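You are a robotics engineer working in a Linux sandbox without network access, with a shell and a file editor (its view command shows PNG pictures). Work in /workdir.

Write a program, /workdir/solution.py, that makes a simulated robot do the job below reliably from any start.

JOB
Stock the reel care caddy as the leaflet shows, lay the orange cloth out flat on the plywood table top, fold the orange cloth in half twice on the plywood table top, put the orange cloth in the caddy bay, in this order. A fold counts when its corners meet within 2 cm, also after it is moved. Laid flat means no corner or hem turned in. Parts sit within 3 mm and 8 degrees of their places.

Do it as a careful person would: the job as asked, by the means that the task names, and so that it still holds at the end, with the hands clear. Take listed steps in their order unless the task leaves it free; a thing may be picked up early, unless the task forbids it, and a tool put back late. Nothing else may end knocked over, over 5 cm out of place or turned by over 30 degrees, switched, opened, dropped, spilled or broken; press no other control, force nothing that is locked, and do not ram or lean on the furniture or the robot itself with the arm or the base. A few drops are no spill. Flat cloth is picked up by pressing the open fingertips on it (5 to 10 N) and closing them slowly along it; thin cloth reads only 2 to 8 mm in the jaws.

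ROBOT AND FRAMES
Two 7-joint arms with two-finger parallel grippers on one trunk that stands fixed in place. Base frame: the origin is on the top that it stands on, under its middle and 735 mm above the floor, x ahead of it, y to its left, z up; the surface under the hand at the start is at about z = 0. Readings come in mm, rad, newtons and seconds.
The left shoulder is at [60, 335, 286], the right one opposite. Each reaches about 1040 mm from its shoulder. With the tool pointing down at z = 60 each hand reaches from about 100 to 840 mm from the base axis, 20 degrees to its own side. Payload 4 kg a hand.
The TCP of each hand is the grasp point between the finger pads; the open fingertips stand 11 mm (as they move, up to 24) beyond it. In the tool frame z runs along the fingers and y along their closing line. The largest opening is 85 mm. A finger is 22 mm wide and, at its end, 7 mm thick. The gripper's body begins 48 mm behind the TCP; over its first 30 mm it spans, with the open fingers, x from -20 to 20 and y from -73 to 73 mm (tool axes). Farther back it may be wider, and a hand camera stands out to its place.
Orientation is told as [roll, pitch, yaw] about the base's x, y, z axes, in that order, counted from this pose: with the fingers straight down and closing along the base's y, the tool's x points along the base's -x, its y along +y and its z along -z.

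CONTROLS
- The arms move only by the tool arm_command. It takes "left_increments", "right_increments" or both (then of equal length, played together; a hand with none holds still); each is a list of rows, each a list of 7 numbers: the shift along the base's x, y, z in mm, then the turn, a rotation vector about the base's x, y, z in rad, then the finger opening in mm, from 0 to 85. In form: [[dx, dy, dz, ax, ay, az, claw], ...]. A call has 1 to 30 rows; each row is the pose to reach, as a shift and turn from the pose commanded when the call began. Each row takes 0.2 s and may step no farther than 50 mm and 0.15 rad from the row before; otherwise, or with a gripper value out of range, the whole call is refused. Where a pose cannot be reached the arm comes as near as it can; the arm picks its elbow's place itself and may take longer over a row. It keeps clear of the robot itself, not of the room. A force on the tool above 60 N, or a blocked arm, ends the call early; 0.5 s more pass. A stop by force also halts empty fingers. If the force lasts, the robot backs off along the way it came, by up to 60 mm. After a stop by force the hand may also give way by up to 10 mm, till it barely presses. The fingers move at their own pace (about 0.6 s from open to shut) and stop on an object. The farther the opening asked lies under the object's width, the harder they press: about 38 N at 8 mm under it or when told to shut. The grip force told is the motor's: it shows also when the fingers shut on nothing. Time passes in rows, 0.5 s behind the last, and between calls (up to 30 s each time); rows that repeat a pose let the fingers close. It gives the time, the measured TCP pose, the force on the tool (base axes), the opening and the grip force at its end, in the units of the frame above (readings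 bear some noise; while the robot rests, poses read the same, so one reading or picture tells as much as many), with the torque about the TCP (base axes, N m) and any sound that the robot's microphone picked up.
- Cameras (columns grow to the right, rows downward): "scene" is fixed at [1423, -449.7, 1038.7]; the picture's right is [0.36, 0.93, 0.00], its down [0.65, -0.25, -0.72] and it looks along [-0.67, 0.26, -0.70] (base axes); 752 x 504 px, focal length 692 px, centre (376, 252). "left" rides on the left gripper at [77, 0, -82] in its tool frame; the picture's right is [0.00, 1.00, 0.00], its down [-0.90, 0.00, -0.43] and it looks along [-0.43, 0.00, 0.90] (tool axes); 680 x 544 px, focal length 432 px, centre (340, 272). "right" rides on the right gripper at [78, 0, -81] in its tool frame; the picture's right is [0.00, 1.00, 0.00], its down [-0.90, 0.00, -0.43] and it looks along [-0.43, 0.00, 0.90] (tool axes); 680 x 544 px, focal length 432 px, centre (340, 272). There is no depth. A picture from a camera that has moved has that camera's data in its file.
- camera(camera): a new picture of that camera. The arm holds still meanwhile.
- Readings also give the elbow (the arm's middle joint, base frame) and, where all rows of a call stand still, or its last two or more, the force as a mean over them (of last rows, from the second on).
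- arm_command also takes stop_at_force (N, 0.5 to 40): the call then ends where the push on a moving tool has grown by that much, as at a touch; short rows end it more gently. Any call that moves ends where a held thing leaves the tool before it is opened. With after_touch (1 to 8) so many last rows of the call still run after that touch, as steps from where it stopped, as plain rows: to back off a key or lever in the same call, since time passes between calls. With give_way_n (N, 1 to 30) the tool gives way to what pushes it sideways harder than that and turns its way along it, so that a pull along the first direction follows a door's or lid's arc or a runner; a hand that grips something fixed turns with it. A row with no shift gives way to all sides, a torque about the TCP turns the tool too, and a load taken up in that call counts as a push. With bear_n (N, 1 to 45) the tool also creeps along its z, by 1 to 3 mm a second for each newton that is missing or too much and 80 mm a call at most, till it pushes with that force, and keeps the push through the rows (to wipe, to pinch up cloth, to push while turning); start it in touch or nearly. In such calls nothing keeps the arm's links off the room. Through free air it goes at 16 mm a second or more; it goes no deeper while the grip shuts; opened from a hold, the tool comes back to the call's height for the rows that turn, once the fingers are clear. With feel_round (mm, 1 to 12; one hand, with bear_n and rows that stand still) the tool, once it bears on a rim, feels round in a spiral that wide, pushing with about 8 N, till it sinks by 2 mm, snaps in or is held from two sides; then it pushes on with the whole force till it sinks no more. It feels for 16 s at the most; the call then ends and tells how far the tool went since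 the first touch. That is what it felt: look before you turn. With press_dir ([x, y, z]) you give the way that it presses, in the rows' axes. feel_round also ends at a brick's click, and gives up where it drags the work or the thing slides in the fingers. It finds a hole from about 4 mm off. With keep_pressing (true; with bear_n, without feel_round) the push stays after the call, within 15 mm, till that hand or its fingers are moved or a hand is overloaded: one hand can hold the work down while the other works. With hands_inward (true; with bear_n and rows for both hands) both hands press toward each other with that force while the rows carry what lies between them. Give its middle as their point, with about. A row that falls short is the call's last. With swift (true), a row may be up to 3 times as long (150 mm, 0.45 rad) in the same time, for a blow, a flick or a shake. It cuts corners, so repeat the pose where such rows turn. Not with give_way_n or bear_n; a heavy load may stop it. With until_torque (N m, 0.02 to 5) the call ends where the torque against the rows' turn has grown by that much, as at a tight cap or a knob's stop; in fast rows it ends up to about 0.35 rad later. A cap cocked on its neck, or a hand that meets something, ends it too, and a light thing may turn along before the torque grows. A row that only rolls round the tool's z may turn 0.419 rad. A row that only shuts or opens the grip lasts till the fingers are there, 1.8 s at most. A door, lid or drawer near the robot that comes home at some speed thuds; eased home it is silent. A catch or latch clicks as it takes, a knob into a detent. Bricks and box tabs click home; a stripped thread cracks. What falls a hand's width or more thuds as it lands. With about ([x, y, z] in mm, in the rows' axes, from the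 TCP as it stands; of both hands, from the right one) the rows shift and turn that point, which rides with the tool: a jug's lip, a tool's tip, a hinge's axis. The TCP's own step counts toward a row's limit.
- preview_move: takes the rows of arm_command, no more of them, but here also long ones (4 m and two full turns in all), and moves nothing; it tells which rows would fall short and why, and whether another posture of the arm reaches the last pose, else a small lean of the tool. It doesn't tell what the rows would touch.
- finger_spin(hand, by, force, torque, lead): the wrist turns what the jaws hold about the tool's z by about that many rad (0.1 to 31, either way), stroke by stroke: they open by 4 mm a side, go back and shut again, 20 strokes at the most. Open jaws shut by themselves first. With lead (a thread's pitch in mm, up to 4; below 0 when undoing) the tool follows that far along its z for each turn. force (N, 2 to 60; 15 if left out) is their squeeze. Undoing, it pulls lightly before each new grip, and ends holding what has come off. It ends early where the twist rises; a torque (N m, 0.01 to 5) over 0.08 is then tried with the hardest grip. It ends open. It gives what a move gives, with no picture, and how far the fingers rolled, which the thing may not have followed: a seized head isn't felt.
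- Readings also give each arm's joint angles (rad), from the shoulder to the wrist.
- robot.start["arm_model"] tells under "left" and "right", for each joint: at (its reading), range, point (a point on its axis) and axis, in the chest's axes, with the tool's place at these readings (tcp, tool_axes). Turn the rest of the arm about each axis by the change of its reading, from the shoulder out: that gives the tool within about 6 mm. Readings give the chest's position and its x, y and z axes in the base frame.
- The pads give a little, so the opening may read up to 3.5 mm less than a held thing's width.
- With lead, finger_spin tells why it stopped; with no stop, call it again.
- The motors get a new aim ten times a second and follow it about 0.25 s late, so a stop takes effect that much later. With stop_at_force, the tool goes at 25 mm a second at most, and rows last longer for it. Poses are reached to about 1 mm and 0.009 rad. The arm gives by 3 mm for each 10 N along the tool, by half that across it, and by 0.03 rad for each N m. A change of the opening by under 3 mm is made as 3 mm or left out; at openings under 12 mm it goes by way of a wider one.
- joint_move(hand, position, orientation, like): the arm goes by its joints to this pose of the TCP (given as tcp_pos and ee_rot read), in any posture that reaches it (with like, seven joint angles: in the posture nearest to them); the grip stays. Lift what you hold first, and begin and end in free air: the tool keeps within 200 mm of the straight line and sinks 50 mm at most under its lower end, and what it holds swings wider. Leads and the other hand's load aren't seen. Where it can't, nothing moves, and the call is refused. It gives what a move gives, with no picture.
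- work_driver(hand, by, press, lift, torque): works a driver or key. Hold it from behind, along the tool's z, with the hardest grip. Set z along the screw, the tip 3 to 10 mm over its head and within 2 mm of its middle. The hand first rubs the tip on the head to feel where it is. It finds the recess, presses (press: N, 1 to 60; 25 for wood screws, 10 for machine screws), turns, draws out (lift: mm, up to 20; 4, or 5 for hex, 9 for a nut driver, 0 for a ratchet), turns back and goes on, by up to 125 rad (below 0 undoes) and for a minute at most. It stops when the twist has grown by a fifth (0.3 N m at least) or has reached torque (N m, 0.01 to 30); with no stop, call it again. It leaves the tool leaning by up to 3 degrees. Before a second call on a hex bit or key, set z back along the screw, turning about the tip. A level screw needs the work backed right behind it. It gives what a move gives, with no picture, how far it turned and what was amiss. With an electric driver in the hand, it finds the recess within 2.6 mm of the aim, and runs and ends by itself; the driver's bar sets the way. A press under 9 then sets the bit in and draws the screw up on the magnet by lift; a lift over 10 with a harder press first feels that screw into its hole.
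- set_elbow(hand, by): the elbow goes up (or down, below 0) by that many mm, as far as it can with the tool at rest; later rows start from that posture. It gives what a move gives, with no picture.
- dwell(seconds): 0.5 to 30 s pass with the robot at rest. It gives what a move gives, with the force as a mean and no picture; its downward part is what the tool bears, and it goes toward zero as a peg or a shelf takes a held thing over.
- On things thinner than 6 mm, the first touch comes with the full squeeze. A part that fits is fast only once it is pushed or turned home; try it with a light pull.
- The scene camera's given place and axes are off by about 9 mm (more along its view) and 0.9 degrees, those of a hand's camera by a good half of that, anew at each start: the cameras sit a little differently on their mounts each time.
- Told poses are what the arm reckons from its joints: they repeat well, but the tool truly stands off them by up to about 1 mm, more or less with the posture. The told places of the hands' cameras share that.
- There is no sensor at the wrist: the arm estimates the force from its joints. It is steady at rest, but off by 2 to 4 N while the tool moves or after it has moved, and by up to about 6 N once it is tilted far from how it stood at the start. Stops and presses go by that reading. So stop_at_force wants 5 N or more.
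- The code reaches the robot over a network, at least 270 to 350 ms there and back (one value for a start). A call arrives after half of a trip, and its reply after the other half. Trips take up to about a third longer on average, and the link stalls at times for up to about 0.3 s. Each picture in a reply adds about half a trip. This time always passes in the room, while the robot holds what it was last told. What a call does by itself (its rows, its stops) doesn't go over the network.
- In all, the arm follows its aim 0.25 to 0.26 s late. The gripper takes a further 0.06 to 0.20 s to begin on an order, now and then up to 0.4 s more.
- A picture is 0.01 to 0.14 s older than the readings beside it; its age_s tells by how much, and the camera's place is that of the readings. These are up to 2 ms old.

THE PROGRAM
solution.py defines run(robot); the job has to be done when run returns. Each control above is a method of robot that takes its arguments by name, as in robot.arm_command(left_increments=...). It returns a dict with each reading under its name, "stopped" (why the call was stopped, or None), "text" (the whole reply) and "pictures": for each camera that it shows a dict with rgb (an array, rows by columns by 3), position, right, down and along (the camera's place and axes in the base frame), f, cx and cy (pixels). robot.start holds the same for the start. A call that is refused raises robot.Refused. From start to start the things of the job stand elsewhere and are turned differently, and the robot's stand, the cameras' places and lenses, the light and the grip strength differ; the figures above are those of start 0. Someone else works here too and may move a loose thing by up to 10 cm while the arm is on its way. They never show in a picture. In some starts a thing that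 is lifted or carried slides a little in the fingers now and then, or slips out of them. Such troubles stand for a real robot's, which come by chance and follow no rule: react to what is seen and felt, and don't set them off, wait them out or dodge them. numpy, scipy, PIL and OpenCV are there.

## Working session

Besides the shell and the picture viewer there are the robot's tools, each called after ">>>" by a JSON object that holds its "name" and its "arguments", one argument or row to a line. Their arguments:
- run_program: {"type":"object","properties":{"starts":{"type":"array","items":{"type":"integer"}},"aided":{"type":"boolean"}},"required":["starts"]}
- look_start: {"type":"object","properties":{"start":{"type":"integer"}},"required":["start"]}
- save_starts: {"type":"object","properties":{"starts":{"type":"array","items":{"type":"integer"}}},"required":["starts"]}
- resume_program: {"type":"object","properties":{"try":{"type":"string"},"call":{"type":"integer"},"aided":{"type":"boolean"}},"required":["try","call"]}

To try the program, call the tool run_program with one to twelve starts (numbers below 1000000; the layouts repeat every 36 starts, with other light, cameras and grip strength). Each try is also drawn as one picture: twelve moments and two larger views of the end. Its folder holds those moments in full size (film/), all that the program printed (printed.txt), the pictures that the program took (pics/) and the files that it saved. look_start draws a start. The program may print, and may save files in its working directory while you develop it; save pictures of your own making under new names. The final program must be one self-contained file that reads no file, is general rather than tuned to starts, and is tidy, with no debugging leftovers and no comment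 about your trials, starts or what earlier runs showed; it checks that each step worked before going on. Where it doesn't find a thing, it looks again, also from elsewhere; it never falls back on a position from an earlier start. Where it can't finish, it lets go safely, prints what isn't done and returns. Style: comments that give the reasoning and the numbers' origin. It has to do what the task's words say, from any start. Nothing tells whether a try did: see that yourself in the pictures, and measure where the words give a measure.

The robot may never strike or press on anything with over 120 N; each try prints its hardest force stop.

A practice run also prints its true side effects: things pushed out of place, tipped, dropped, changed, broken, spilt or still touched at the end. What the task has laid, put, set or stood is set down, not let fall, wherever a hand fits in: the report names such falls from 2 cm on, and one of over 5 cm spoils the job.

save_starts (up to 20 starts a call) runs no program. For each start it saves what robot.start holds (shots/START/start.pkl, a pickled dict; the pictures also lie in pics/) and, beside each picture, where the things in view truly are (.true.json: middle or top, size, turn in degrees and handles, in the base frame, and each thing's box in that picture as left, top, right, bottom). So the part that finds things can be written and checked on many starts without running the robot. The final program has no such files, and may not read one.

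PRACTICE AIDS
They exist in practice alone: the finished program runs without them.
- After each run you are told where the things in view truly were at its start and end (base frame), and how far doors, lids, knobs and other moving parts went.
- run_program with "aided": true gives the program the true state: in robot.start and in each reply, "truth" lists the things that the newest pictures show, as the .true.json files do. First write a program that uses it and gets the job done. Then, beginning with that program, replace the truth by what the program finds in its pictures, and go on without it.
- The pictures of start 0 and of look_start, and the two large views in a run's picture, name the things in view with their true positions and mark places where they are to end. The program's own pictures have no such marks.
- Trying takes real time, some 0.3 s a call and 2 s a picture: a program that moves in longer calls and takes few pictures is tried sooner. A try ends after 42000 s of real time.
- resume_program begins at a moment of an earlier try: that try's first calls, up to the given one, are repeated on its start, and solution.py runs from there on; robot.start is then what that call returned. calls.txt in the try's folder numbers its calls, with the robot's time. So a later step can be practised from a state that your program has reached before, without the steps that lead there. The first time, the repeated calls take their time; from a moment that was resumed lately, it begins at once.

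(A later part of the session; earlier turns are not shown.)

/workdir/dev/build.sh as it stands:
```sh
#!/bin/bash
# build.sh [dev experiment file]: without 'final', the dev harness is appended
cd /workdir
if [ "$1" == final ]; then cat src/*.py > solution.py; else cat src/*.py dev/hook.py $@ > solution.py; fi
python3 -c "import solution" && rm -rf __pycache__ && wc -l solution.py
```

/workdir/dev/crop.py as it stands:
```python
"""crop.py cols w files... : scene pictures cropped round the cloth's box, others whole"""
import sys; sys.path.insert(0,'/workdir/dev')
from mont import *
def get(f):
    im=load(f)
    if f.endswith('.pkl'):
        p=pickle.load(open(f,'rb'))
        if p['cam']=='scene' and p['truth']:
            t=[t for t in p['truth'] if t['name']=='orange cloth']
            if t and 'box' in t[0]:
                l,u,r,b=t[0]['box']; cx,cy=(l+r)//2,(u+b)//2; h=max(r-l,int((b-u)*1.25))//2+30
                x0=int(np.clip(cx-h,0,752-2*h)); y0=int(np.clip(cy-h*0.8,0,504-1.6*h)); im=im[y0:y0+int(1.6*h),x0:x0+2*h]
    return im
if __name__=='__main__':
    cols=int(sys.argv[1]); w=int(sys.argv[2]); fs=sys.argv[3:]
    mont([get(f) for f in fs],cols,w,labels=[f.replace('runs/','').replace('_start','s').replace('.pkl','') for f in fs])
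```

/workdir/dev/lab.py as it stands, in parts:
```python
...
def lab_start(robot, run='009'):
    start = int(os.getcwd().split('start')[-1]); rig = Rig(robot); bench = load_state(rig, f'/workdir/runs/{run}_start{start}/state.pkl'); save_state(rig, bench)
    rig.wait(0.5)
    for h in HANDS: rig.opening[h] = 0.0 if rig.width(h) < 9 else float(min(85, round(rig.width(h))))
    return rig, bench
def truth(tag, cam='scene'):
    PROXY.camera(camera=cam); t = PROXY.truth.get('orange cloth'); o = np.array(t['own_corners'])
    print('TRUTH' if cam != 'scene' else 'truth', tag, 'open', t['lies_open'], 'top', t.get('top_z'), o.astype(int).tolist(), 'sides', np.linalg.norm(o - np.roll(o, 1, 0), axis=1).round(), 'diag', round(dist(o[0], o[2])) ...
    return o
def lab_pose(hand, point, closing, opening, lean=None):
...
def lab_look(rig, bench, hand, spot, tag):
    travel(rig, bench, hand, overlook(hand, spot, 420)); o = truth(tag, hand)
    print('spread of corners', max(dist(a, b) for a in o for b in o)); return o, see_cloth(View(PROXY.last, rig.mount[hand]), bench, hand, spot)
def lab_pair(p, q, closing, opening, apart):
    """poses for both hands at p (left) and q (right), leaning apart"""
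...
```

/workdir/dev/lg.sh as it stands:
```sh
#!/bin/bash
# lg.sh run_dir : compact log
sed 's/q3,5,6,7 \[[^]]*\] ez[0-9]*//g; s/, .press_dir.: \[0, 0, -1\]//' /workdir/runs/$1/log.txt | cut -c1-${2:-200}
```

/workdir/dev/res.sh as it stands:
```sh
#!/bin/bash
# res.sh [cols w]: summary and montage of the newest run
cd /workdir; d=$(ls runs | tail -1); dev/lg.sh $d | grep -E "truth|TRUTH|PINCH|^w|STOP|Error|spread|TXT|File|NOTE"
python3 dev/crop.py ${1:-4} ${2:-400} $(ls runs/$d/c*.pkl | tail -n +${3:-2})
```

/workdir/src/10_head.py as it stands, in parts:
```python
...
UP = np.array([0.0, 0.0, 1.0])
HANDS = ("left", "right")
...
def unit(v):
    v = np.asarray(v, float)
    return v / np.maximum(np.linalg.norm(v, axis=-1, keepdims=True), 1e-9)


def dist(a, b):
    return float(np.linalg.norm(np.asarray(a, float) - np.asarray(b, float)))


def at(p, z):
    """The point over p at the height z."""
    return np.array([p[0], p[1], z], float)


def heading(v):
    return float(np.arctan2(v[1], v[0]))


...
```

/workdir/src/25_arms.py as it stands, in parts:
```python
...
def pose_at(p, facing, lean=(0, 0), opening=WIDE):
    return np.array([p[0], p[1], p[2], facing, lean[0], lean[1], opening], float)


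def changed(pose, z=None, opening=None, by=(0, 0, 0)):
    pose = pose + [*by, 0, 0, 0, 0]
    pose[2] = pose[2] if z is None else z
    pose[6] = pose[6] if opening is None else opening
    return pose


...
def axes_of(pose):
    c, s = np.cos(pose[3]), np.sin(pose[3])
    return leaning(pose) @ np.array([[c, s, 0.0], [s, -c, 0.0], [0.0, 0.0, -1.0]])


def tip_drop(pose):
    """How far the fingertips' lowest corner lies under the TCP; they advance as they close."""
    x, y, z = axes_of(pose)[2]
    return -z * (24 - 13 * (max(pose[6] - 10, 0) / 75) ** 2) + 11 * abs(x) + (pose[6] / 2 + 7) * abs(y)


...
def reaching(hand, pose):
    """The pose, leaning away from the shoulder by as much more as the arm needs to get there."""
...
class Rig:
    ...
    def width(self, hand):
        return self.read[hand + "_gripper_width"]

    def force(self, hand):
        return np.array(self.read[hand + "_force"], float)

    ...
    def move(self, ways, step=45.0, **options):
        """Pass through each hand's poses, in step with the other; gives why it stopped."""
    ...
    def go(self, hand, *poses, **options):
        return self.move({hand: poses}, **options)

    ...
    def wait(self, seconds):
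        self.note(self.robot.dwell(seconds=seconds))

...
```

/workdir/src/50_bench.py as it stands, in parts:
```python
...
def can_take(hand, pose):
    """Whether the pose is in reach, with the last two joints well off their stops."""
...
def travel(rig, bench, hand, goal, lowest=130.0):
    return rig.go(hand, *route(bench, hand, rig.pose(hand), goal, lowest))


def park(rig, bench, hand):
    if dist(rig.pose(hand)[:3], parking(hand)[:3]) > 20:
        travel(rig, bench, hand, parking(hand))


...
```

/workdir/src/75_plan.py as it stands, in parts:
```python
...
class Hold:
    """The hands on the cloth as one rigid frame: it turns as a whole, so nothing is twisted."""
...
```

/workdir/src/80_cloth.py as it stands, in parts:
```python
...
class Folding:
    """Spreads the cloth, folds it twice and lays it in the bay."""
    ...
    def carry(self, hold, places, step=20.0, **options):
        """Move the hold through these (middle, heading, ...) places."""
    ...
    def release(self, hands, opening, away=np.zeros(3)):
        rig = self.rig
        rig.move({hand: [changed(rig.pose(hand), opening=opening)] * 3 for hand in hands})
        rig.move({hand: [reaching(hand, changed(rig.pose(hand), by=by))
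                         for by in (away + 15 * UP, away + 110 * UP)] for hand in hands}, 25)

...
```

View /workdir/tmp/v.jpg

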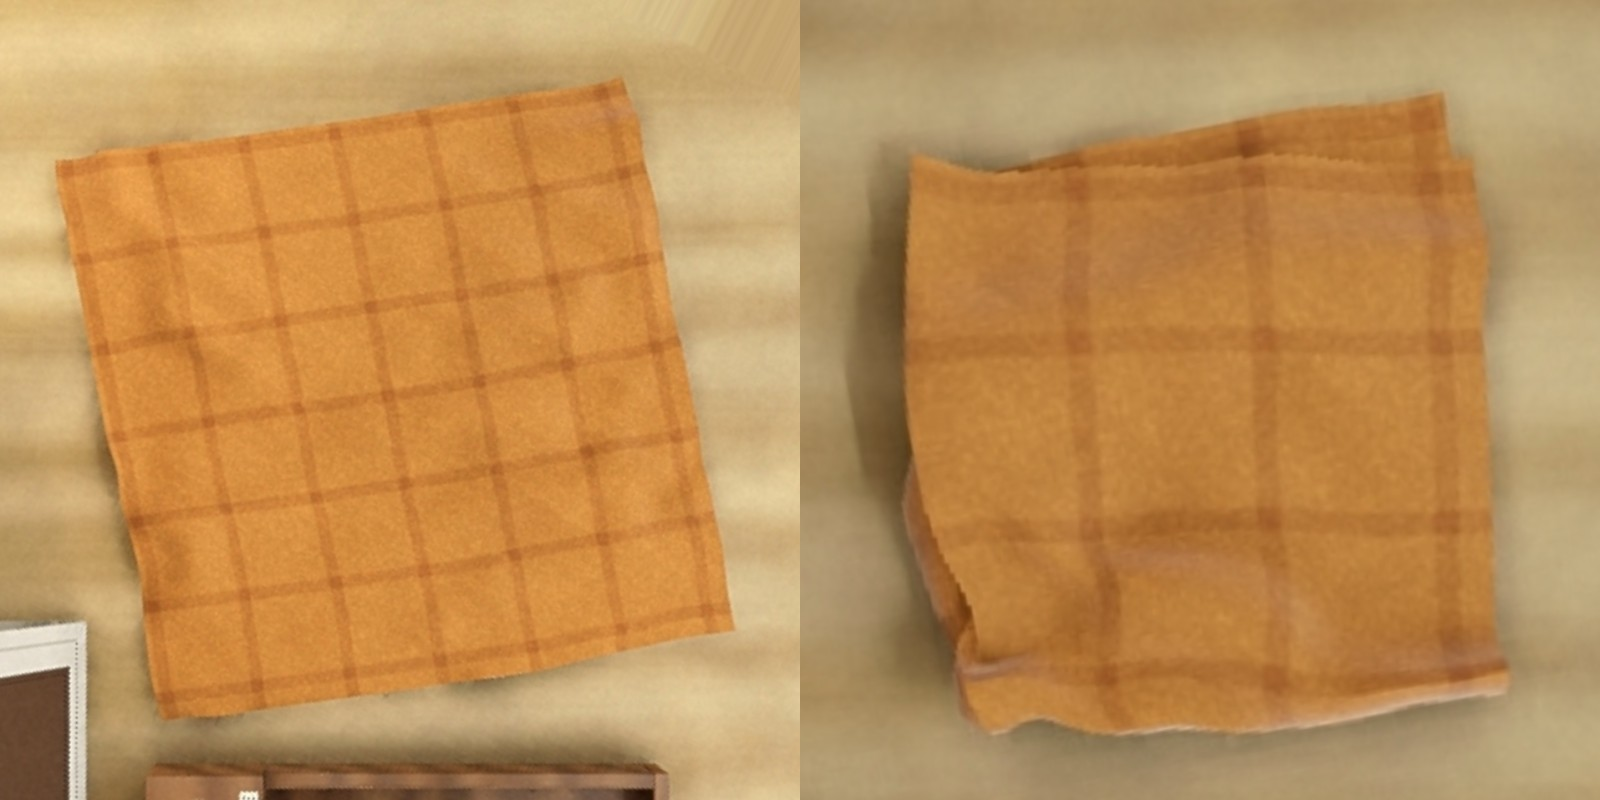

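```bash
cd /workdir; cat >> dev/lab.py <<'E'
def lab_touch(rig, bench, poses):
    for hand, pose in poses.items():
        if dist(rig.pose(hand)[:2], pose[:2]) > 150: travel(rig, bench, hand, reaching(hand, changed(pose, by=70 * UP)))
    rig.move({h: [changed(p, by=45 * UP), changed(p, by=18 * UP)] for h, p in poses.items()})
    rig.move({h: [changed(p, by=3 * UP)] for h, p in poses.items()}, 8)
def lab_pinch2(rig, bench, poses, force=8):
    lab_touch(rig, bench, poses)
    rig.move({h: [rig.pose(h)] * 5 + [changed(rig.pose(h), opening=p[6] * k) for k in (0.85, 0.7, 0.55, 0.4, 0.25, 0, 0, 0)] for h, p in poses.items()}, bear_n=force, press_dir=[0, 0, -1])
    w = [rig.width(h) for h in poses]; rig.move({h: [changed(rig.pose(h), by=10 * UP)] for h in poses}); print('PINCH', w, [rig.width(h) for h in poses])
def lab_wipe(rig, hands, opening, force=5, shift=np.zeros(3)):
    ways = {}
    for h in hands:
        here = rig.pose(h); ways[h] = [here] * 4
        for k in list(np.linspace(0, 1, 9)[1:]) + [1, 1]:
            p = changed(here, opening=opening * k, by=shift * k); ways[h].append(changed(p, by=UP * (tip_drop(p) - tip_drop(here))))
    rig.move(ways, bear_n=force, press_dir=[0, 0, -1])
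    rig.move({h: [reaching(h, changed(rig.pose(h), by=z * UP)) for z in (20, 90)] for h in hands}, 25)
def lab_hang_lay(rig, bench, poses, end, trail, length, drag, low=8, back=0, turn_by=0.0):
    hold = Hold(poses); F = Folding(rig, bench); end = at(end, 0)
    F.carry(hold, [(at(hold.middle, z), hold.heading) for z in (40, length / 2, length + 25)])
    way = [end + trail * (b - back) + UP * u for b, u in ((length + drag + 15, length + 20), (length + drag / 2 - 15, length - 30), (drag / 2 + 25, 40), (15, low + 4), (0, low))]
    if back: way.append(end + 3 * UP)
    h0 = hold.heading; m0 = hold.middle
    F.carry(hold, [(m0 + (way[0] - m0) * t, h0 + turn_by * t) for t in np.linspace(0, 1, 6)[1:]]); rig.wait(0.5); truth('hang'); print('w', [rig.width(h) for h in poses])
    F.carry(hold, [(p, hold.heading) for p in way], step=18); truth('laid', 'right')
    return F
def lab_slide(rig, bench, poses, by, turn_by=0.0, force=4):
    lab_touch(rig, bench, poses); ways = {}
    for h in poses:
        here = rig.pose(h); ways[h] = [here] * 4 + [changed(here, by=by) + [0, 0, 0, turn_by, 0, 0, 0]]
    rig.move(ways, 10, bear_n=force, press_dir=[0, 0, -1])
    rig.move({h: [reaching(h, changed(rig.pose(h), by=z * UP)) for z in (20, 70)] for h in poses}, 25)
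E
cat > dev/x3.py <<'E'
def dev_run(robot):
    rig, bench = lab_start(robot); h = 'right'
    o = truth('begin'); A, B = (o[0] + o[3]) / 2, (o[1] + o[2]) / 2; a = unit(at(B - A, 0)); n = np.cross(UP, a); A = at(A, 0)
    mid = (A + B) / 2 - a * 1
    park(rig, bench, 'right')
    poses = lab_pair(mid + n * 131, mid + n * 20, heading(a), 56, 0.3)
    lab_pinch2(rig, bench, poses)
    lab_hang_lay(rig, bench, poses, (570, -240), a, 140, 90).release(HANDS, 30, -12 * a)
    park(rig, bench, 'left')
    o, ol = lab_look(rig, bench, 'right', (650, -230), 'fold2')
    lab_slide(rig, bench, {h: lab_pose(h, ol.centre, heading(a), 85, np.zeros(3))}, np.array([0, 60, 0]) * 0 + a * 40 - n * 50, 0.0)
    o, ol = lab_look(rig, bench, 'right', ol.centre + a * 40 - n * 50, 'slid')
    K = at(o.mean(0), 0); d = unit(at(ol.centre, 0) - K)
    poses = {h: lab_pose(h, K + d * 50, heading(d), 60)}; lab_pinch2(rig, bench, poses)
    lab_hang_lay(rig, bench, poses, (790, -200), d, 150, 40, 22, 18); lab_wipe(rig, [h], 80)
    lab_look(rig, bench, h, np.array([790, -200, 0]) + d * 60, 'moved')
E
dev/build.sh dev/lab.py dev/x3.py
```

```text
1898 solution.py
```

>>> {"name": "resume_program", "arguments": {
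  "try": "010_start24",
  "call": 90,
  "aided": true
}}

```text
start 24: the program ran to its end; ended at 340 s after 39 calls; force stops 0; side effects: none; picture: runs/016_start24/film.png
truly, at the start (base frame, mm): grease jar middle [465.0, -77.0, 32.0], turned 42.0 degrees; polish jar middle [325.0, -77.0, 36.0], turned -42.0 degrees; cleaner bottle middle [395.0, -80.0, 52.0], turned 0.0 degrees; reel oil bottle middle [490.0, 8.0, 49.0], turned 57.0 degrees; swab tube middle [363.0, 6.0, 49.0], turned -19.0 degrees; wax stick middle [300.0, 3.0, 40.0], turned -57.0 degrees; graphite tube middle [427.0, 10.0, 46.0], turned 19.0 degrees; orange cloth middle [845.0, 69.0, 23.0], its own corners [[796.0, -14.0, 8.0], [857.0, 46.0, 1.0], [923.0, 28.0, 1.0], [770.0, 147.0, 1.0]], 23% lying open; plywood table top top [395.0, -2.0, 0.0], turned 0.0 degrees; caddy bay top [395.0, -28.0, 8.0], turned 0.0 degrees; caddy leaflet middle [401.0, 266.0, 133.0], turned 0.0 degrees; reel care caddy middle [395.0, -2.0, 14.0], turned 0.0 degrees
truly, at the end (base frame, mm): grease jar middle [465.0, -77.0, 32.0], turned 42.0 degrees; polish jar middle [325.0, -77.0, 36.0], turned -42.0 degrees; cleaner bottle middle [395.0, -80.0, 52.0], turned 0.0 degrees; reel oil bottle middle [490.0, 8.0, 49.0], turned 57.0 degrees; swab tube middle [363.0, 6.0, 49.0], turned -19.0 degrees; wax stick middle [300.0, 3.0, 40.0], turned -57.0 degrees; graphite tube middle [427.0, 10.0, 46.0], turned 19.0 degrees; orange cloth middle [700.0, -157.0, 13.0], its own corners [[635.0, -252.0, 1.0], [809.0, -211.0, 1.0], [758.0, -209.0, 3.0], [676.0, -250.0, 1.0]], 27% lying open; plywood table top top [395.0, -2.0, 0.0], turned 0.0 degrees; caddy leaflet middle [401.0, 266.0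, 133.0], turned 0.0 degrees; reel care caddy middle [395.0, -2.0, 14.0], turned 0.0 degrees
```

```bash
cd /workdir; dev/res.sh 4 400
```

```text
truth begin open 0.5 top 25.0 [[324, -340, 2], [630, -298, 3], [641, -291, 1], [330, -328, 1]] sides [ 13. 309.  13. 313.] diag 321 302
PINCH [5.9, 4.5] [3.1, 4.5]
truth hang open 0.08 top 184.0 [[811, -299, 36], [841, -293, 43], [842, -281, 17], [828, -274, 16]] sides [36. 31. 29. 16.] diag 41 35
w [3.1, 4.5]
TRUTH laid open 0.24 top 43.0 [[694, -314, 1], [703, -306, 4], [721, -292, 1], [717, -278, 1]] sides [43. 12. 23. 15.] diag 35 31
TRUTH fold2 open 0.26 top 40.0 [[694, -314, 1], [704, -306, 3], [722, -292, 2], [717, -279, 1]] sides [42. 13. 23. 14.] diag 36 30
spread of corners 41.88078318274385
TRUTH slid open 0.26 top 40.0 [[740, -358, 1], [749, -350, 3], [767, -336, 2], [763, -323, 1]] sides [42. 12. 23. 14.] diag 35 30
spread of corners 41.88078318274385
PINCH [3.9] [2.5]
truth hang open 0.25 top 194.0 [[645, -255, 2], [650, -109, 163], [769, -173, 6], [686, -243, 1]] sides [ 43. 217. 207. 109.] diag 149 213
w [2.5]
TRUTH laid open 0.24 top 50.0 [[635, -252, 1], [804, -217, 1], [775, -227, 1], [677, -253, 1]] sides [ 42. 173.  31. 101.] diag 142 132
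TRUTH moved open 0.27 top 44.0 [[635, -252, 1], [809, -211, 1], [758, -209, 3], [676, -250, 1]] sides [ 41. 179.  51.  92.] diag 130 139
spread of corners 178.76520914316635
```

View /workdir/tmp/v.jpg

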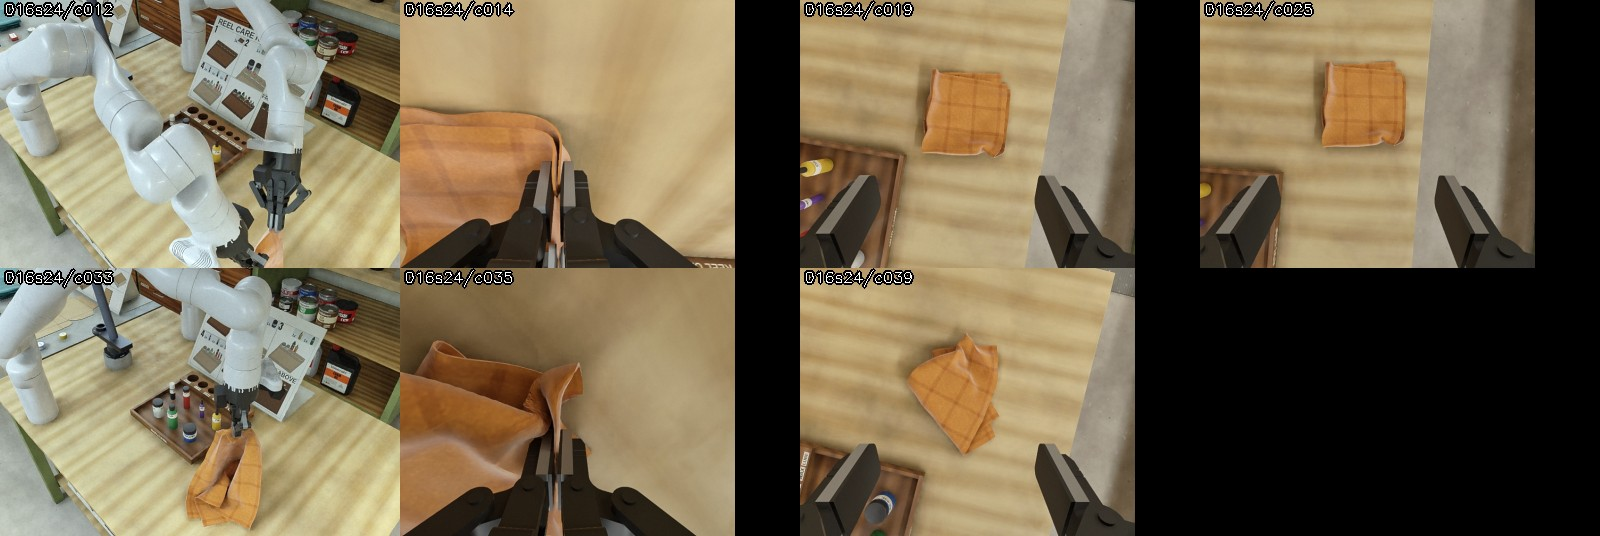

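```bash
cd /workdir; cat >> dev/lab.py <<'E'
def tip_pose(point, facing, lean, opening):
    pose = pose_at(point, facing, lean, opening); return changed(pose, by=-24 * axes_of(pose)[:, 2])
def lab_take_faces(rig, bench, hand, point, d, facing, lean=1.1, opening=50):
    """fingertips close on point (on the table's level), coming level along d"""
    way = [tip_pose(point - d * b + UP * z, facing, d * lean, opening) for b, z in ((75, 90), (70, 0), (20, -2), (4, -2))]
    print('NOTE can take', [can_take(hand, p) for p in way])
    travel(rig, bench, hand, way[0]); rig.go(hand, *way[1:], step=20); PROXY.camera(camera=hand)
    rig.go(hand, *[tip_pose(point + UP * 3, facing, d * lean, o) for o in (30, 15, 0, 0, 0)]); print('PINCH faces', rig.width(hand), rig.force(hand))
def lab_flip(rig, hand, S, T, facing, lean0, lean1, low=12):
    d = unit(T - S); D = dist(S, T); way = []
    for k in np.linspace(0, 1, 13)[1:]:
        s = D / 2 * (1 - np.cos(np.pi * k)); z = 0.47 * (min(s, D - s) + D / 2 * np.sin(np.pi * k))
        way.append(tip_pose(S + d * s + UP * (z + low * k), facing, lean0 + (lean1 - lean0) * min(k * 1.25, 1), 0))
    print('NOTE can take', [can_take(hand, p) for p in way])
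    rig.go(hand, *way[:6], step=18); truth('mid'); rig.go(hand, *way[6:10], step=18); truth('late'); rig.go(hand, *way[10:], step=12); truth('down'); print('w', rig.width(hand))
    here = changed(way[-1], opening=26); rig.go(hand, here, here, here, changed(here, by=d * 25 + UP * 18), changed(here, by=d * 40 + UP * 90), step=15)
E
cat > dev/x3.py <<'E'
FROM_K = 45
def dev_run(robot):
    rig, bench = lab_start(robot); h = 'right'; X, Y = np.eye(3)[:2]
    o = truth('begin'); A, B = (o[0] + o[3]) / 2, (o[1] + o[2]) / 2; a = unit(at(B - A, 0)); n = np.cross(UP, a); A = at(A, 0)
    mid = at((A + B) / 2 + n * 72, 0); pose = lab_pose(h, mid, heading(a), 85, np.zeros(3)); print(pose)
    lab_touch(rig, bench, {h: pose}); here = rig.pose(h); t = -np.pi / 2 - heading(a)
    rig.go(h, *[here] * 4, changed(here, by=(150, -25, 0)), changed(here, by=at(np.array([690, -275, 0]) - mid, 0)) + [0, 0, 0, t, 0, 0, 0], step=14, bear_n=4, press_dir=[0, 0, -1])
    rig.go(h, changed(rig.pose(h), by=60 * UP))
    o, ol = lab_look(rig, bench, h, (690, -275), 'slid')
    A, B = at((o[0] + o[3]) / 2, 0), at((o[1] + o[2]) / 2, 0); d = unit(A - B); s = np.cross(d, UP)
    S = B + s * FROM_K; S = S + d * (-397 - 8 - S[1]); g = (S - B) @ d; print('NOTE depth', g)
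    lab_take_faces(rig, bench, h, S, d, heading(s))
    lab_flip(rig, h, S, A + s * FROM_K - d * g, heading(s), d * 1.1, -d * 0.55)
    o, ol = lab_look(rig, bench, h, A + s * 75 - d * 75, 'fold2')
E
dev/build.sh dev/lab.py dev/x3.py
```

```text
1912 solution.py
```

>>> {"name": "resume_program", "arguments": {
  "try": "010_start24",
  "call": 90,
  "aided": true
}}

```text
start 24: the program ran to its end; ended at 274 s after 21 calls; force stops 0; side effects: none; picture: runs/017_start24/film.png
truly, at the start (base frame, mm): grease jar middle [465.0, -77.0, 32.0], turned 42.0 degrees; polish jar middle [325.0, -77.0, 36.0], turned -42.0 degrees; cleaner bottle middle [395.0, -80.0, 52.0], turned 0.0 degrees; reel oil bottle middle [490.0, 8.0, 49.0], turned 57.0 degrees; swab tube middle [363.0, 6.0, 49.0], turned -19.0 degrees; wax stick middle [300.0, 3.0, 40.0], turned -57.0 degrees; graphite tube middle [427.0, 10.0, 46.0], turned 19.0 degrees; orange cloth middle [845.0, 69.0, 23.0], its own corners [[796.0, -14.0, 8.0], [857.0, 46.0, 1.0], [923.0, 28.0, 1.0], [770.0, 147.0, 1.0]], 23% lying open; plywood table top top [395.0, -2.0, 0.0], turned 0.0 degrees; caddy bay top [395.0, -28.0, 8.0], turned 0.0 degrees; caddy leaflet middle [401.0, 266.0, 133.0], turned 0.0 degrees; reel care caddy middle [395.0, -2.0, 14.0], turned 0.0 degrees
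truly, at the end (base frame, mm): grease jar middle [465.0, -77.0, 32.0], turned 42.0 degrees; polish jar middle [325.0, -77.0, 36.0], turned -42.0 degrees; cleaner bottle middle [395.0, -80.0, 52.0], turned 0.0 degrees; reel oil bottle middle [490.0, 8.0, 49.0], turned 57.0 degrees; swab tube middle [363.0, 6.0, 49.0], turned -19.0 degrees; wax stick middle [300.0, 3.0, 40.0], turned -57.0 degrees; graphite tube middle [427.0, 10.0, 46.0], turned 19.0 degrees; orange cloth middle [692.0, -261.0, 3.0], its own corners [[596.0, -115.0, 3.0], [630.0, -417.0, 1.0], [637.0, -425.0, -4.0], [609.0, -116.0, 1.0]], 49% lying open; plywood table top top [395.0, -2.0, 0.0], turned 0.0 degrees; caddy bay top [395.0, -28.0, 8.0], turned 0.0 degrees; caddy leaflet middle [401.0, 266.0, 133.0], turned 0.0 degrees; reel care caddy middle [395.0, -2.0, 14.0], turned 0.0 degrees
```

```bash
cd /workdir; dev/res.sh 3 450
```

```text
truth begin open 0.5 top 25.0 [[324, -340, 2], [630, -298, 3], [641, -291, 1], [330, -328, 1]] sides [ 13. 309.  13. 313.] diag 321 302
TRUTH slid open 0.49 top 17.0 [[596, -115, 3], [630, -417, 1], [637, -425, -4], [609, -116, 2]] sides [ 13. 304.  12. 310.] diag 313 302
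spread of corners 312.7778764554808
NOTE depth 11.457044204057704
NOTE can take [False, False, False, False]
  #9 251s/111r   | r [ 685.  -499.8  120.5] F[ 2 -2  0] w50.1 g0  TXT: right hand out of reach, approached as far as the arm can: row 11 (row 11: joint 4 at its end (1 is at the shoulder); short by 10
  #10 252s/115r   | r [ 684.7 -498.8  117.6] F[ 3  0 -1] w50.1 g0  TXT: right hand out of reach, approached as far as the arm can: row 1 (row 1: joint 4 at its end (1 is at the shoulder); short by 15.
  #12 256s/128r   | r [ 680.7 -473.1   83.7] F[-1  0  0] w30.0 g0  TXT: right hand out of reach, approached as far as the arm can: row 2 (row 2: joint 4, 6 at its end (1 is at the shoulder); short by 
PINCH faces 30.0 [-0.6  0.4 -0.4]
NOTE can take [False, True, True, True, True, True, True, True, True, True, True, True]
truth mid open 0.49 top 17.0 [[596, -115, 3], [630, -417, 1], [637, -425, -4], [609, -116, 2]] sides [ 13. 304.  12. 310.] diag 313 302
truth late open 0.49 top 17.0 [[596, -115, 3], [630, -417, 1], [637, -425, -4], [609, -116, 2]] sides [ 13. 304.  12. 310.] diag 313 302
truth down open 0.49 top 17.0 [[596, -115, 3], [630, -417, 1], [637, -425, -4], [609, -116, 2]] sides [ 13. 304.  12. 310.] diag 313 302
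w 0.0
TRUTH fold2 open 0.49 top 17.0 [[596, -115, 3], [630, -417, 1], [637, -425, -4], [609, -116, 1]] sides [ 13. 304.  12. 310.] diag 313 302
spread of corners 312.7778764554808
```

View /workdir/tmp/v.jpg

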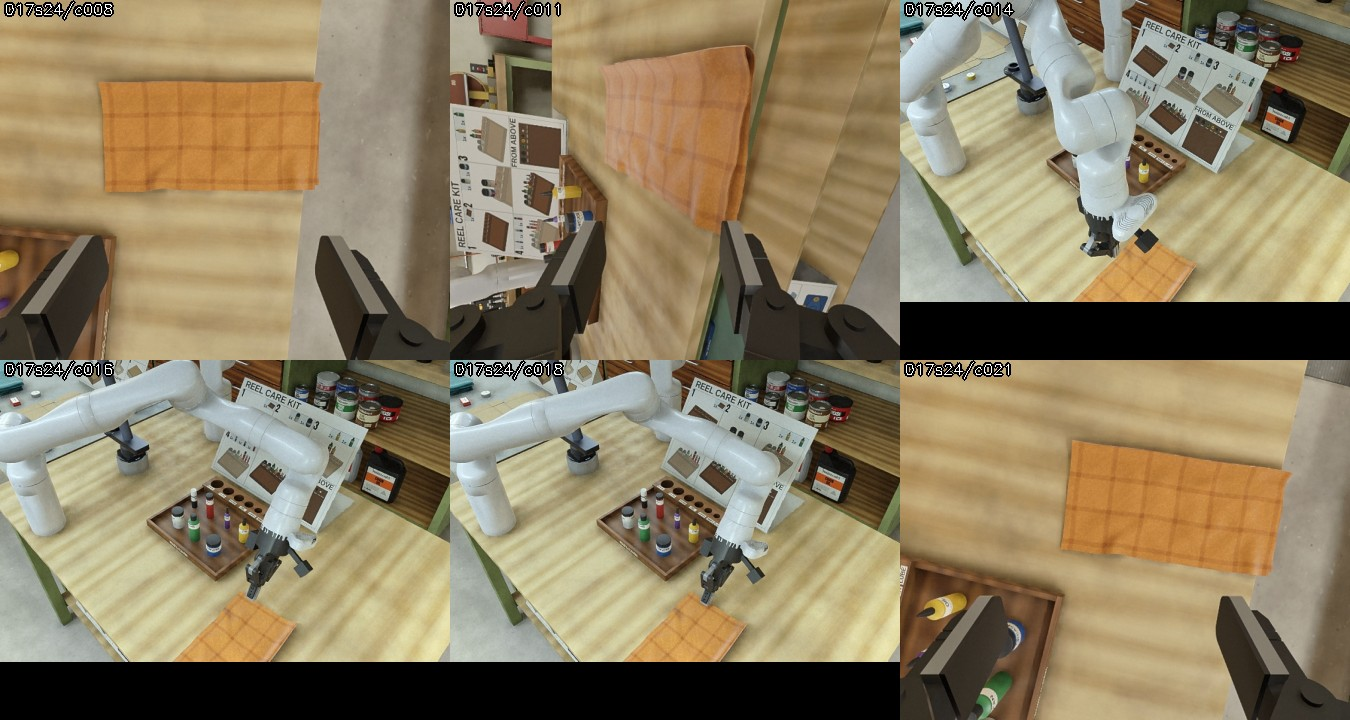

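```bash
cd /workdir; cat >> dev/lab.py <<'E'
def lab_roll(rig, hand, S, T, f0, f1, lean, low=10):
    d = unit(T - S); D = dist(S, T); way = []
    for k in np.linspace(0, 1, 13)[1:]:
        s = D / 2 * (1 - np.cos(np.pi * k)); z = 0.47 * (min(s, D - s) + D / 2 * np.sin(np.pi * k))
        way.append(tip_pose(S + d * s + UP * (z + low * k), f0 + (f1 - f0) * np.interp(k, [0, 0.25, 0.6, 1], [0, 0.3, 0.5, 1]), lean, 0))
    rig.go(hand, *way[:6], step=18); truth('mid'); rig.go(hand, *way[6:10], step=18); truth('late'); rig.go(hand, *way[10:], step=12); truth('down'); print('w', rig.width(hand))
    out = -unit(at(lean, 0)); here = changed(way[-1], opening=14, by=4 * UP); rig.go(hand, here, here, here, changed(here, by=out * 45), changed(here, by=out * 60 + UP * 100), step=12)
E
cat > dev/x3.py <<'E'
def dev_run(robot):
    rig, bench = lab_start(robot); h = 'right'; X, Y = np.eye(3)[:2]
    o = truth('begin'); A, B = (o[0] + o[3]) / 2, (o[1] + o[2]) / 2; a = unit(at(B - A, 0)); n = np.cross(UP, a); A = at(A, 0)
    mid = at((A + B) / 2 + n * 78, 0); pose = lab_pose(h, mid, heading(a), 85, np.zeros(3))
    lab_slide(rig, bench, {h: pose}, at(np.array([410, -397 - 32 + 78, 0]) - mid, 0), -heading(a))
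    o, ol = lab_look(rig, bench, h, (410, -350), 'slid')
    A, B = at((o[0] + o[3]) / 2, 0), at((o[1] + o[2]) / 2, 0)
    S = np.array([B[0] - 18, -397 - 7, 0]); T = A + 18 * X + (S - B)[1] * Y; print('NOTE depth', S - B)
    lab_take_faces(rig, bench, h, S, Y, -np.pi, 1.3)
    lab_roll(rig, h, S, T, -np.pi, 0, Y * 1.3)
    o, ol = lab_look(rig, bench, h, (330, -350), 'fold2')
E
dev/build.sh dev/lab.py dev/x3.py
```

```text
1916 solution.py
```

>>> {"name": "resume_program", "arguments": {
  "try": "010_start24",
  "call": 90,
  "aided": true
}}

```text
start 24: the program ran to its end; ended at 282 s after 22 calls; force stops 0; side effects: none; picture: runs/018_start24/film.png
truly, at the start (base frame, mm): grease jar middle [465.0, -77.0, 32.0], turned 42.0 degrees; polish jar middle [325.0, -77.0, 36.0], turned -42.0 degrees; cleaner bottle middle [395.0, -80.0, 52.0], turned 0.0 degrees; reel oil bottle middle [490.0, 8.0, 49.0], turned 57.0 degrees; swab tube middle [363.0, 6.0, 49.0], turned -19.0 degrees; wax stick middle [300.0, 3.0, 40.0], turned -57.0 degrees; graphite tube middle [427.0, 10.0, 46.0], turned 19.0 degrees; orange cloth middle [845.0, 69.0, 23.0], its own corners [[796.0, -14.0, 8.0], [857.0, 46.0, 1.0], [923.0, 28.0, 1.0], [770.0, 147.0, 1.0]], 23% lying open; plywood table top top [395.0, -2.0, 0.0], turned 0.0 degrees; caddy bay top [395.0, -28.0, 8.0], turned 0.0 degrees; caddy leaflet middle [401.0, 266.0, 133.0], turned 0.0 degrees; reel care caddy middle [395.0, -2.0, 14.0], turned 0.0 degrees
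truly, at the end (base frame, mm): grease jar middle [465.0, -77.0, 32.0], turned 42.0 degrees; polish jar middle [325.0, -77.0, 36.0], turned -42.0 degrees; cleaner bottle middle [395.0, -80.0, 52.0], turned 0.0 degrees; reel oil bottle middle [490.0, 8.0, 49.0], turned 57.0 degrees; swab tube middle [363.0, 6.0, 49.0], turned -19.0 degrees; wax stick middle [300.0, 3.0, 40.0], turned -57.0 degrees; graphite tube middle [427.0, 10.0, 46.0], turned 19.0 degrees; orange cloth middle [420.0, -334.0, 4.0], its own corners [[266.0, -424.0, 0.0], [578.0, -394.0, 3.0], [588.0, -387.0, 1.0], [273.0, -412.0, 0.0]], 50% lying open; plywood table top top [395.0, -2.0, 0.0], turned 0.0 degrees; caddy bay top [395.0, -28.0, 8.0], turned 0.0 degrees; caddy leaflet middle [401.0, 266.0, 133.0], turned 0.0 degrees
```

```bash
cd /workdir; dev/res.sh 3 450
```

```text
truth begin open 0.5 top 25.0 [[324, -340, 2], [630, -298, 3], [641, -291, 1], [330, -328, 1]] sides [ 13. 309.  13. 313.] diag 321 302
TRUTH slid open 0.5 top 26.0 [[266, -424, 0], [578, -394, 3], [588, -387, 1], [273, -412, 0]] sides [ 14. 313.  12. 316.] diag 324 306
spread of corners 324.12034801906526
NOTE depth [-18.  -13.5   0. ]
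NOTE can take [False, False, False, False]
PINCH faces 0.0 [-0.6 -1.5 -3.6]
truth mid open 0.5 top 26.0 [[266, -424, 0], [578, -394, 3], [588, -387, 1], [273, -412, 0]] sides [ 14. 313.  12. 316.] diag 324 306
truth late open 0.5 top 26.0 [[266, -424, 0], [578, -394, 3], [588, -387, 1], [273, -412, 0]] sides [ 14. 313.  12. 316.] diag 324 306
truth down open 0.5 top 26.0 [[266, -424, 0], [578, -394, 3], [588, -387, 1], [273, -412, 0]] sides [ 14. 313.  12. 316.] diag 324 306
w 0.0
TRUTH fold2 open 0.5 top 26.0 [[266, -424, 0], [578, -394, 3], [588, -387, 1], [273, -412, 0]] sides [ 14. 313.  12. 316.] diag 324 306
spread of corners 324.12034801906526
```

View /workdir/tmp/v.jpg

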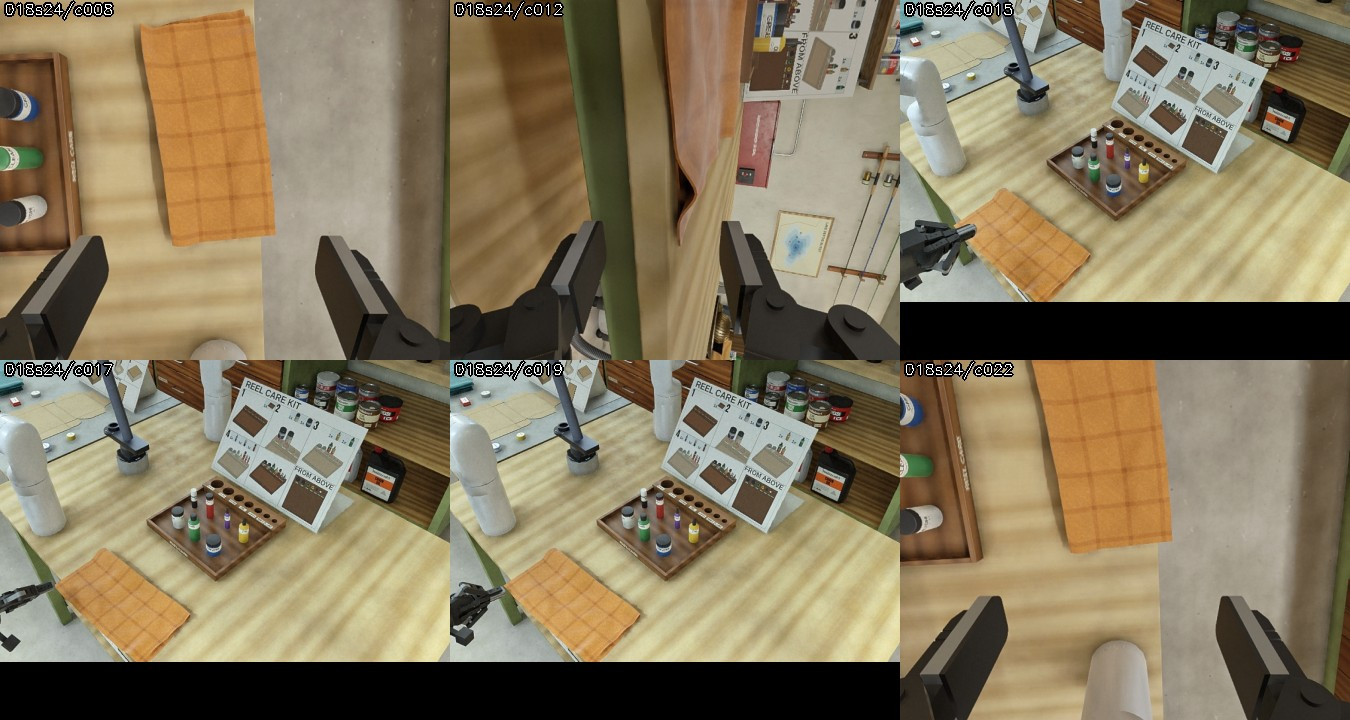

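```bash
cd /workdir; sed -n 4,8p runs/018_start24/log.txt | cut -c1-200;  sed -n 12,26p runs/018_start24/log.txt | cut -c1-200; cat >> dev/lab.py <<'E'
def lab_slide(rig, bench, poses, by, turn_by=0.0, force=6):
    lab_touch(rig, bench, poses); ways = {}
    for h in poses:
        here = rig.pose(h); ways[h] = [here] * 7 + [changed(here, by=by) + [0, 0, 0, turn_by, 0, 0, 0]] * 2
    rig.move(ways, 10, bear_n=force, press_dir=[0, 0, -1]); print('NOTE slide', ways[h][-1], rig.pose(h))
    rig.move({h: [reaching(h, changed(rig.pose(h), by=z * UP)) for z in (20, 70)] for h in poses}, 25)
E
cat > dev/x3.py <<'E'
def dev_run(robot):
    rig, bench = lab_start(robot); h = 'right'; X, Y = np.eye(3)[:2]
    o = truth('begin')
    for _ in range(3):
        A, B = at((o[0] + o[3]) / 2, 0), at((o[1] + o[2]) / 2, 0); a = unit(B - A); n = np.cross(UP, a); mid = (A + B) / 2 + n * 90
        if abs(A[1] + 430) < 6 and abs(B[1] + 430) < 6: break
        lab_slide(rig, bench, {h: lab_pose(h, mid, heading(a), 85, np.zeros(3))}, np.array([400, -430 + 90, 0]) - mid, -heading(a)); o = truth('slid')
    A, B = at((o[0] + o[3]) / 2, 0), at((o[1] + o[2]) / 2, 0)
    S = np.array([B[0] - 18, -397 - 7, 0]); T = A + 18 * X + (S - B)[1] * Y; print('NOTE depth', S - B)
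    lab_take_faces(rig, bench, h, S, Y, -np.pi, 1.3)
    if rig.width(h) < 0.5: return
    lab_roll(rig, h, S, T, -np.pi, 0, Y * 1.3)
    o, ol = lab_look(rig, bench, h, (330, -350), 'fold2')
E
dev/build.sh dev/lab.py dev/x3.py
```

```text
  #3 234s/19r   | r [ 471.1 -237.3   30.1] F[ 4 -2  2] w84.8 g0 q3,5,6,7 [-0.   0.   0.5  1.4] ez612
  #4 235s/26r   | r [ 471.3 -237.1   14.7] F[ 2 -1  3] w84.8 g0 q3,5,6,7 [-0.   0.1  0.5  1.4] ez603
  #5 240s/78r  {'bear_n': 4, 'press_dir': [0, 0, -1]} | r [ 410.4 -350.5   13. ] F[4 2 3] w85.1 g0 q3,5,6,7 [-0.1  0.1  0.3  1.6] ez621
  #6 241s/93r   | r [ 410.1 -350.9   81.4] F[ 2  0 -2] w84.8 g0 q3,5,6,7 [-0.1  0.1  0.5  1.6] ez660
  #7 246s/109r   | r [ 346.3 -346.7  316. ] F[2 0 1] w84.8 g0 q3,5,6,7 [-0.1 -0.1  1.   0.1] ez686
NOTE depth [-18.  -13.5   0. ]
NOTE can take [False, False, False, False]
  #9 254s/133r   | r [ 527.4 -475.5  162.5] F[-2  0 -1] w50.1 g0 q3,5,6,7 [ 0.3 -0.9  1.9 -1.6] ez491
  #10 256s/142r   | r [ 564.4 -502.    95.7] F[ 0  0 -1] w50.1 g0 q3,5,6,7 [-0.  -0.9  2.  -2.4] ez336
  #11 259s/153r   | r [ 565.7 -431.2    5.2] F[-1 -2 -2] w50.1 g0 q3,5,6,7 [-0.  -0.8  1.8 -2.2] ez306
  #12 picture right
  #13 262s/167r   | r [ 565.  -427.6    8.8] F[-1 -2 -4] w0.0 g29 q3,5,6,7 [-0.  -0.8  1.8 -2.2] ez315
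PINCH faces 0.0 [-0.6 -1.5 -3.6]
  #14 266s/192r   | r [ 426.1 -440.8  143.5] F[ 0 -1 -2] w0.0 g29 q3,5,6,7 [-0.3 -0.6  1.6 -0.7] ez474
  #15 picture scene
truth mid open 0.5 top 26.0 [[266, -424, 0], [578, -394, 3], [588, -387, 1], [273, -412, 0]] sides [ 14. 313.  12. 316.] diag 324 306
  #16 270s/212r   | r [ 306.3 -453.    55.7] F[-1  0  0] w0.0 g29 q3,5,6,7 [-0.5 -0.2  1.4  0.3] ez399
  #17 picture scene
truth late open 0.5 top 26.0 [[266, -424, 0], [578, -394, 3], [588, -387, 1], [273, -412, 0]] sides [ 14. 313.  12. 316.] diag 324 306
  #18 273s/228r   | r [ 287.1 -454.5   16.3] F[-1  0  0] w0.0 g29 q3,5,6,7 [-0.7  0.1  1.4  0.9] ez335
1924 solution.py
```

>>> {"name": "resume_program", "arguments": {
  "try": "010_start24",
  "call": 90,
  "aided": true
}}

```text
start 24: the program ran to its end; ended at 297 s after 31 calls; force stops 0; side effects: kit cloth on the floor; picture: runs/019_start24/film.png
truly, at the start (base frame, mm): grease jar middle [465.0, -77.0, 32.0], turned 42.0 degrees; polish jar middle [325.0, -77.0, 36.0], turned -42.0 degrees; cleaner bottle middle [395.0, -80.0, 52.0], turned 0.0 degrees; reel oil bottle middle [490.0, 8.0, 49.0], turned 57.0 degrees; swab tube middle [363.0, 6.0, 49.0], turned -19.0 degrees; wax stick middle [300.0, 3.0, 40.0], turned -57.0 degrees; graphite tube middle [427.0, 10.0, 46.0], turned 19.0 degrees; orange cloth middle [845.0, 69.0, 23.0], its own corners [[796.0, -14.0, 8.0], [857.0, 46.0, 1.0], [923.0, 28.0, 1.0], [770.0, 147.0, 1.0]], 23% lying open; plywood table top top [395.0, -2.0, 0.0], turned 0.0 degrees; caddy bay top [395.0, -28.0, 8.0], turned 0.0 degrees; caddy leaflet middle [401.0, 266.0, 133.0], turned 0.0 degrees; reel care caddy middle [395.0, -2.0, 14.0], turned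 0.0 degrees
truly, at the end (base frame, mm): grease jar middle [465.0, -77.0, 32.0], turned 42.0 degrees; polish jar middle [325.0, -77.0, 36.0], turned -42.0 degrees; cleaner bottle middle [395.0, -80.0, 52.0], turned 0.0 degrees; reel oil bottle middle [490.0, 8.0, 49.0], turned 57.0 degrees; swab tube middle [363.0, 6.0, 49.0], turned -19.0 degrees; wax stick middle [300.0, 3.0, 40.0], turned -57.0 degrees; graphite tube middle [427.0, 10.0, 46.0], turned 19.0 degrees; orange cloth middle [331.0, -407.0, -722.0], its own corners [[310.0, -375.0, -691.0], [269.0, -488.0, -734.0], [262.0, -401.0, -732.0], [334.0, -367.0, -677.0]], 22% lying open; plywood table top top [395.0, -2.0, 0.0], turned 0.0 degrees; caddy bay top [395.0, -28.0, 8.0], turned 0.0 degrees; caddy leaflet middle [401.0, 266.0, 133.0], turned 0.0 degrees
```

```bash
cd /workdir; dev/res.sh 3 450 3
```

```text
truth begin open 0.5 top 25.0 [[324, -340, 2], [630, -298, 3], [641, -291, 1], [330, -328, 1]] sides [ 13. 309.  13. 313.] diag 321 302
NOTE slide [ 399.88 -340.32   15.1     1.57   -0.     -0.     85.  ] [ 401.   -339.4    12.6     1.57    0.     -0.     85.  ]
truth slid open 0.47 top 26.0 [[241, -426, -14], [553, -428, -3], [564, -418, -10], [249, -416, -9]] sides [ 14. 312.  16. 315.] diag 323 304
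NOTE slide [ 400.08 -340.5    15.1     1.57   -0.     -0.     85.  ] [ 400.4  -339.9    12.8     1.58    0.     -0.     85.  ]
truth slid open 0.44 top 27.0 [[239, -425, -26], [551, -429, -19], [562, -418, -20], [247, -417, -17]] sides [ 14. 312.  16. 315.] diag 323 304
NOTE slide [ 399.73 -340.15   15.      1.57   -0.     -0.     85.  ] [ 400.7  -339.6    12.7     1.57   -0.      0.     85.  ]
truth slid open 0.4 top 26.0 [[242, -423, -41], [551, -419, -33], [562, -414, -28], [248, -412, -29]] sides [ 17. 309.  13. 314.] diag 320 303
NOTE depth [-18.   12.5   0. ]
NOTE can take [False, False, False, False]
PINCH faces 2.5 [-1.2 -0.9 -0.4]
truth mid open 0.32 top 146.0 [[242, -419, -43], [417, -391, 142], [554, -415, -45], [248, -409, -30]] sides [ 17. 256. 233. 306.] diag 312 242
truth late open 0.27 top 68.0 [[240, -417, -43], [280, -393, 68], [473, -429, -86], [246, -409, -29]] sides [ 17. 120. 250. 235.] diag 237 104
truth down open 0.17 top 31.0 [[197, -411, -25], [251, -400, 22], [338, -418, -185], [213, -410, -16]] sides [ 18.  72. 225. 210.] diag 213 55
w 2.0
TRUTH fold2 open 0.22 top -677.0 [[310, -375, -691], [269, -488, -734], [262, -401, -732], [334, -367, -677]] sides [ 29. 128.  87.  97.] diag 68 149
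spread of corners 148.7111293750404
```

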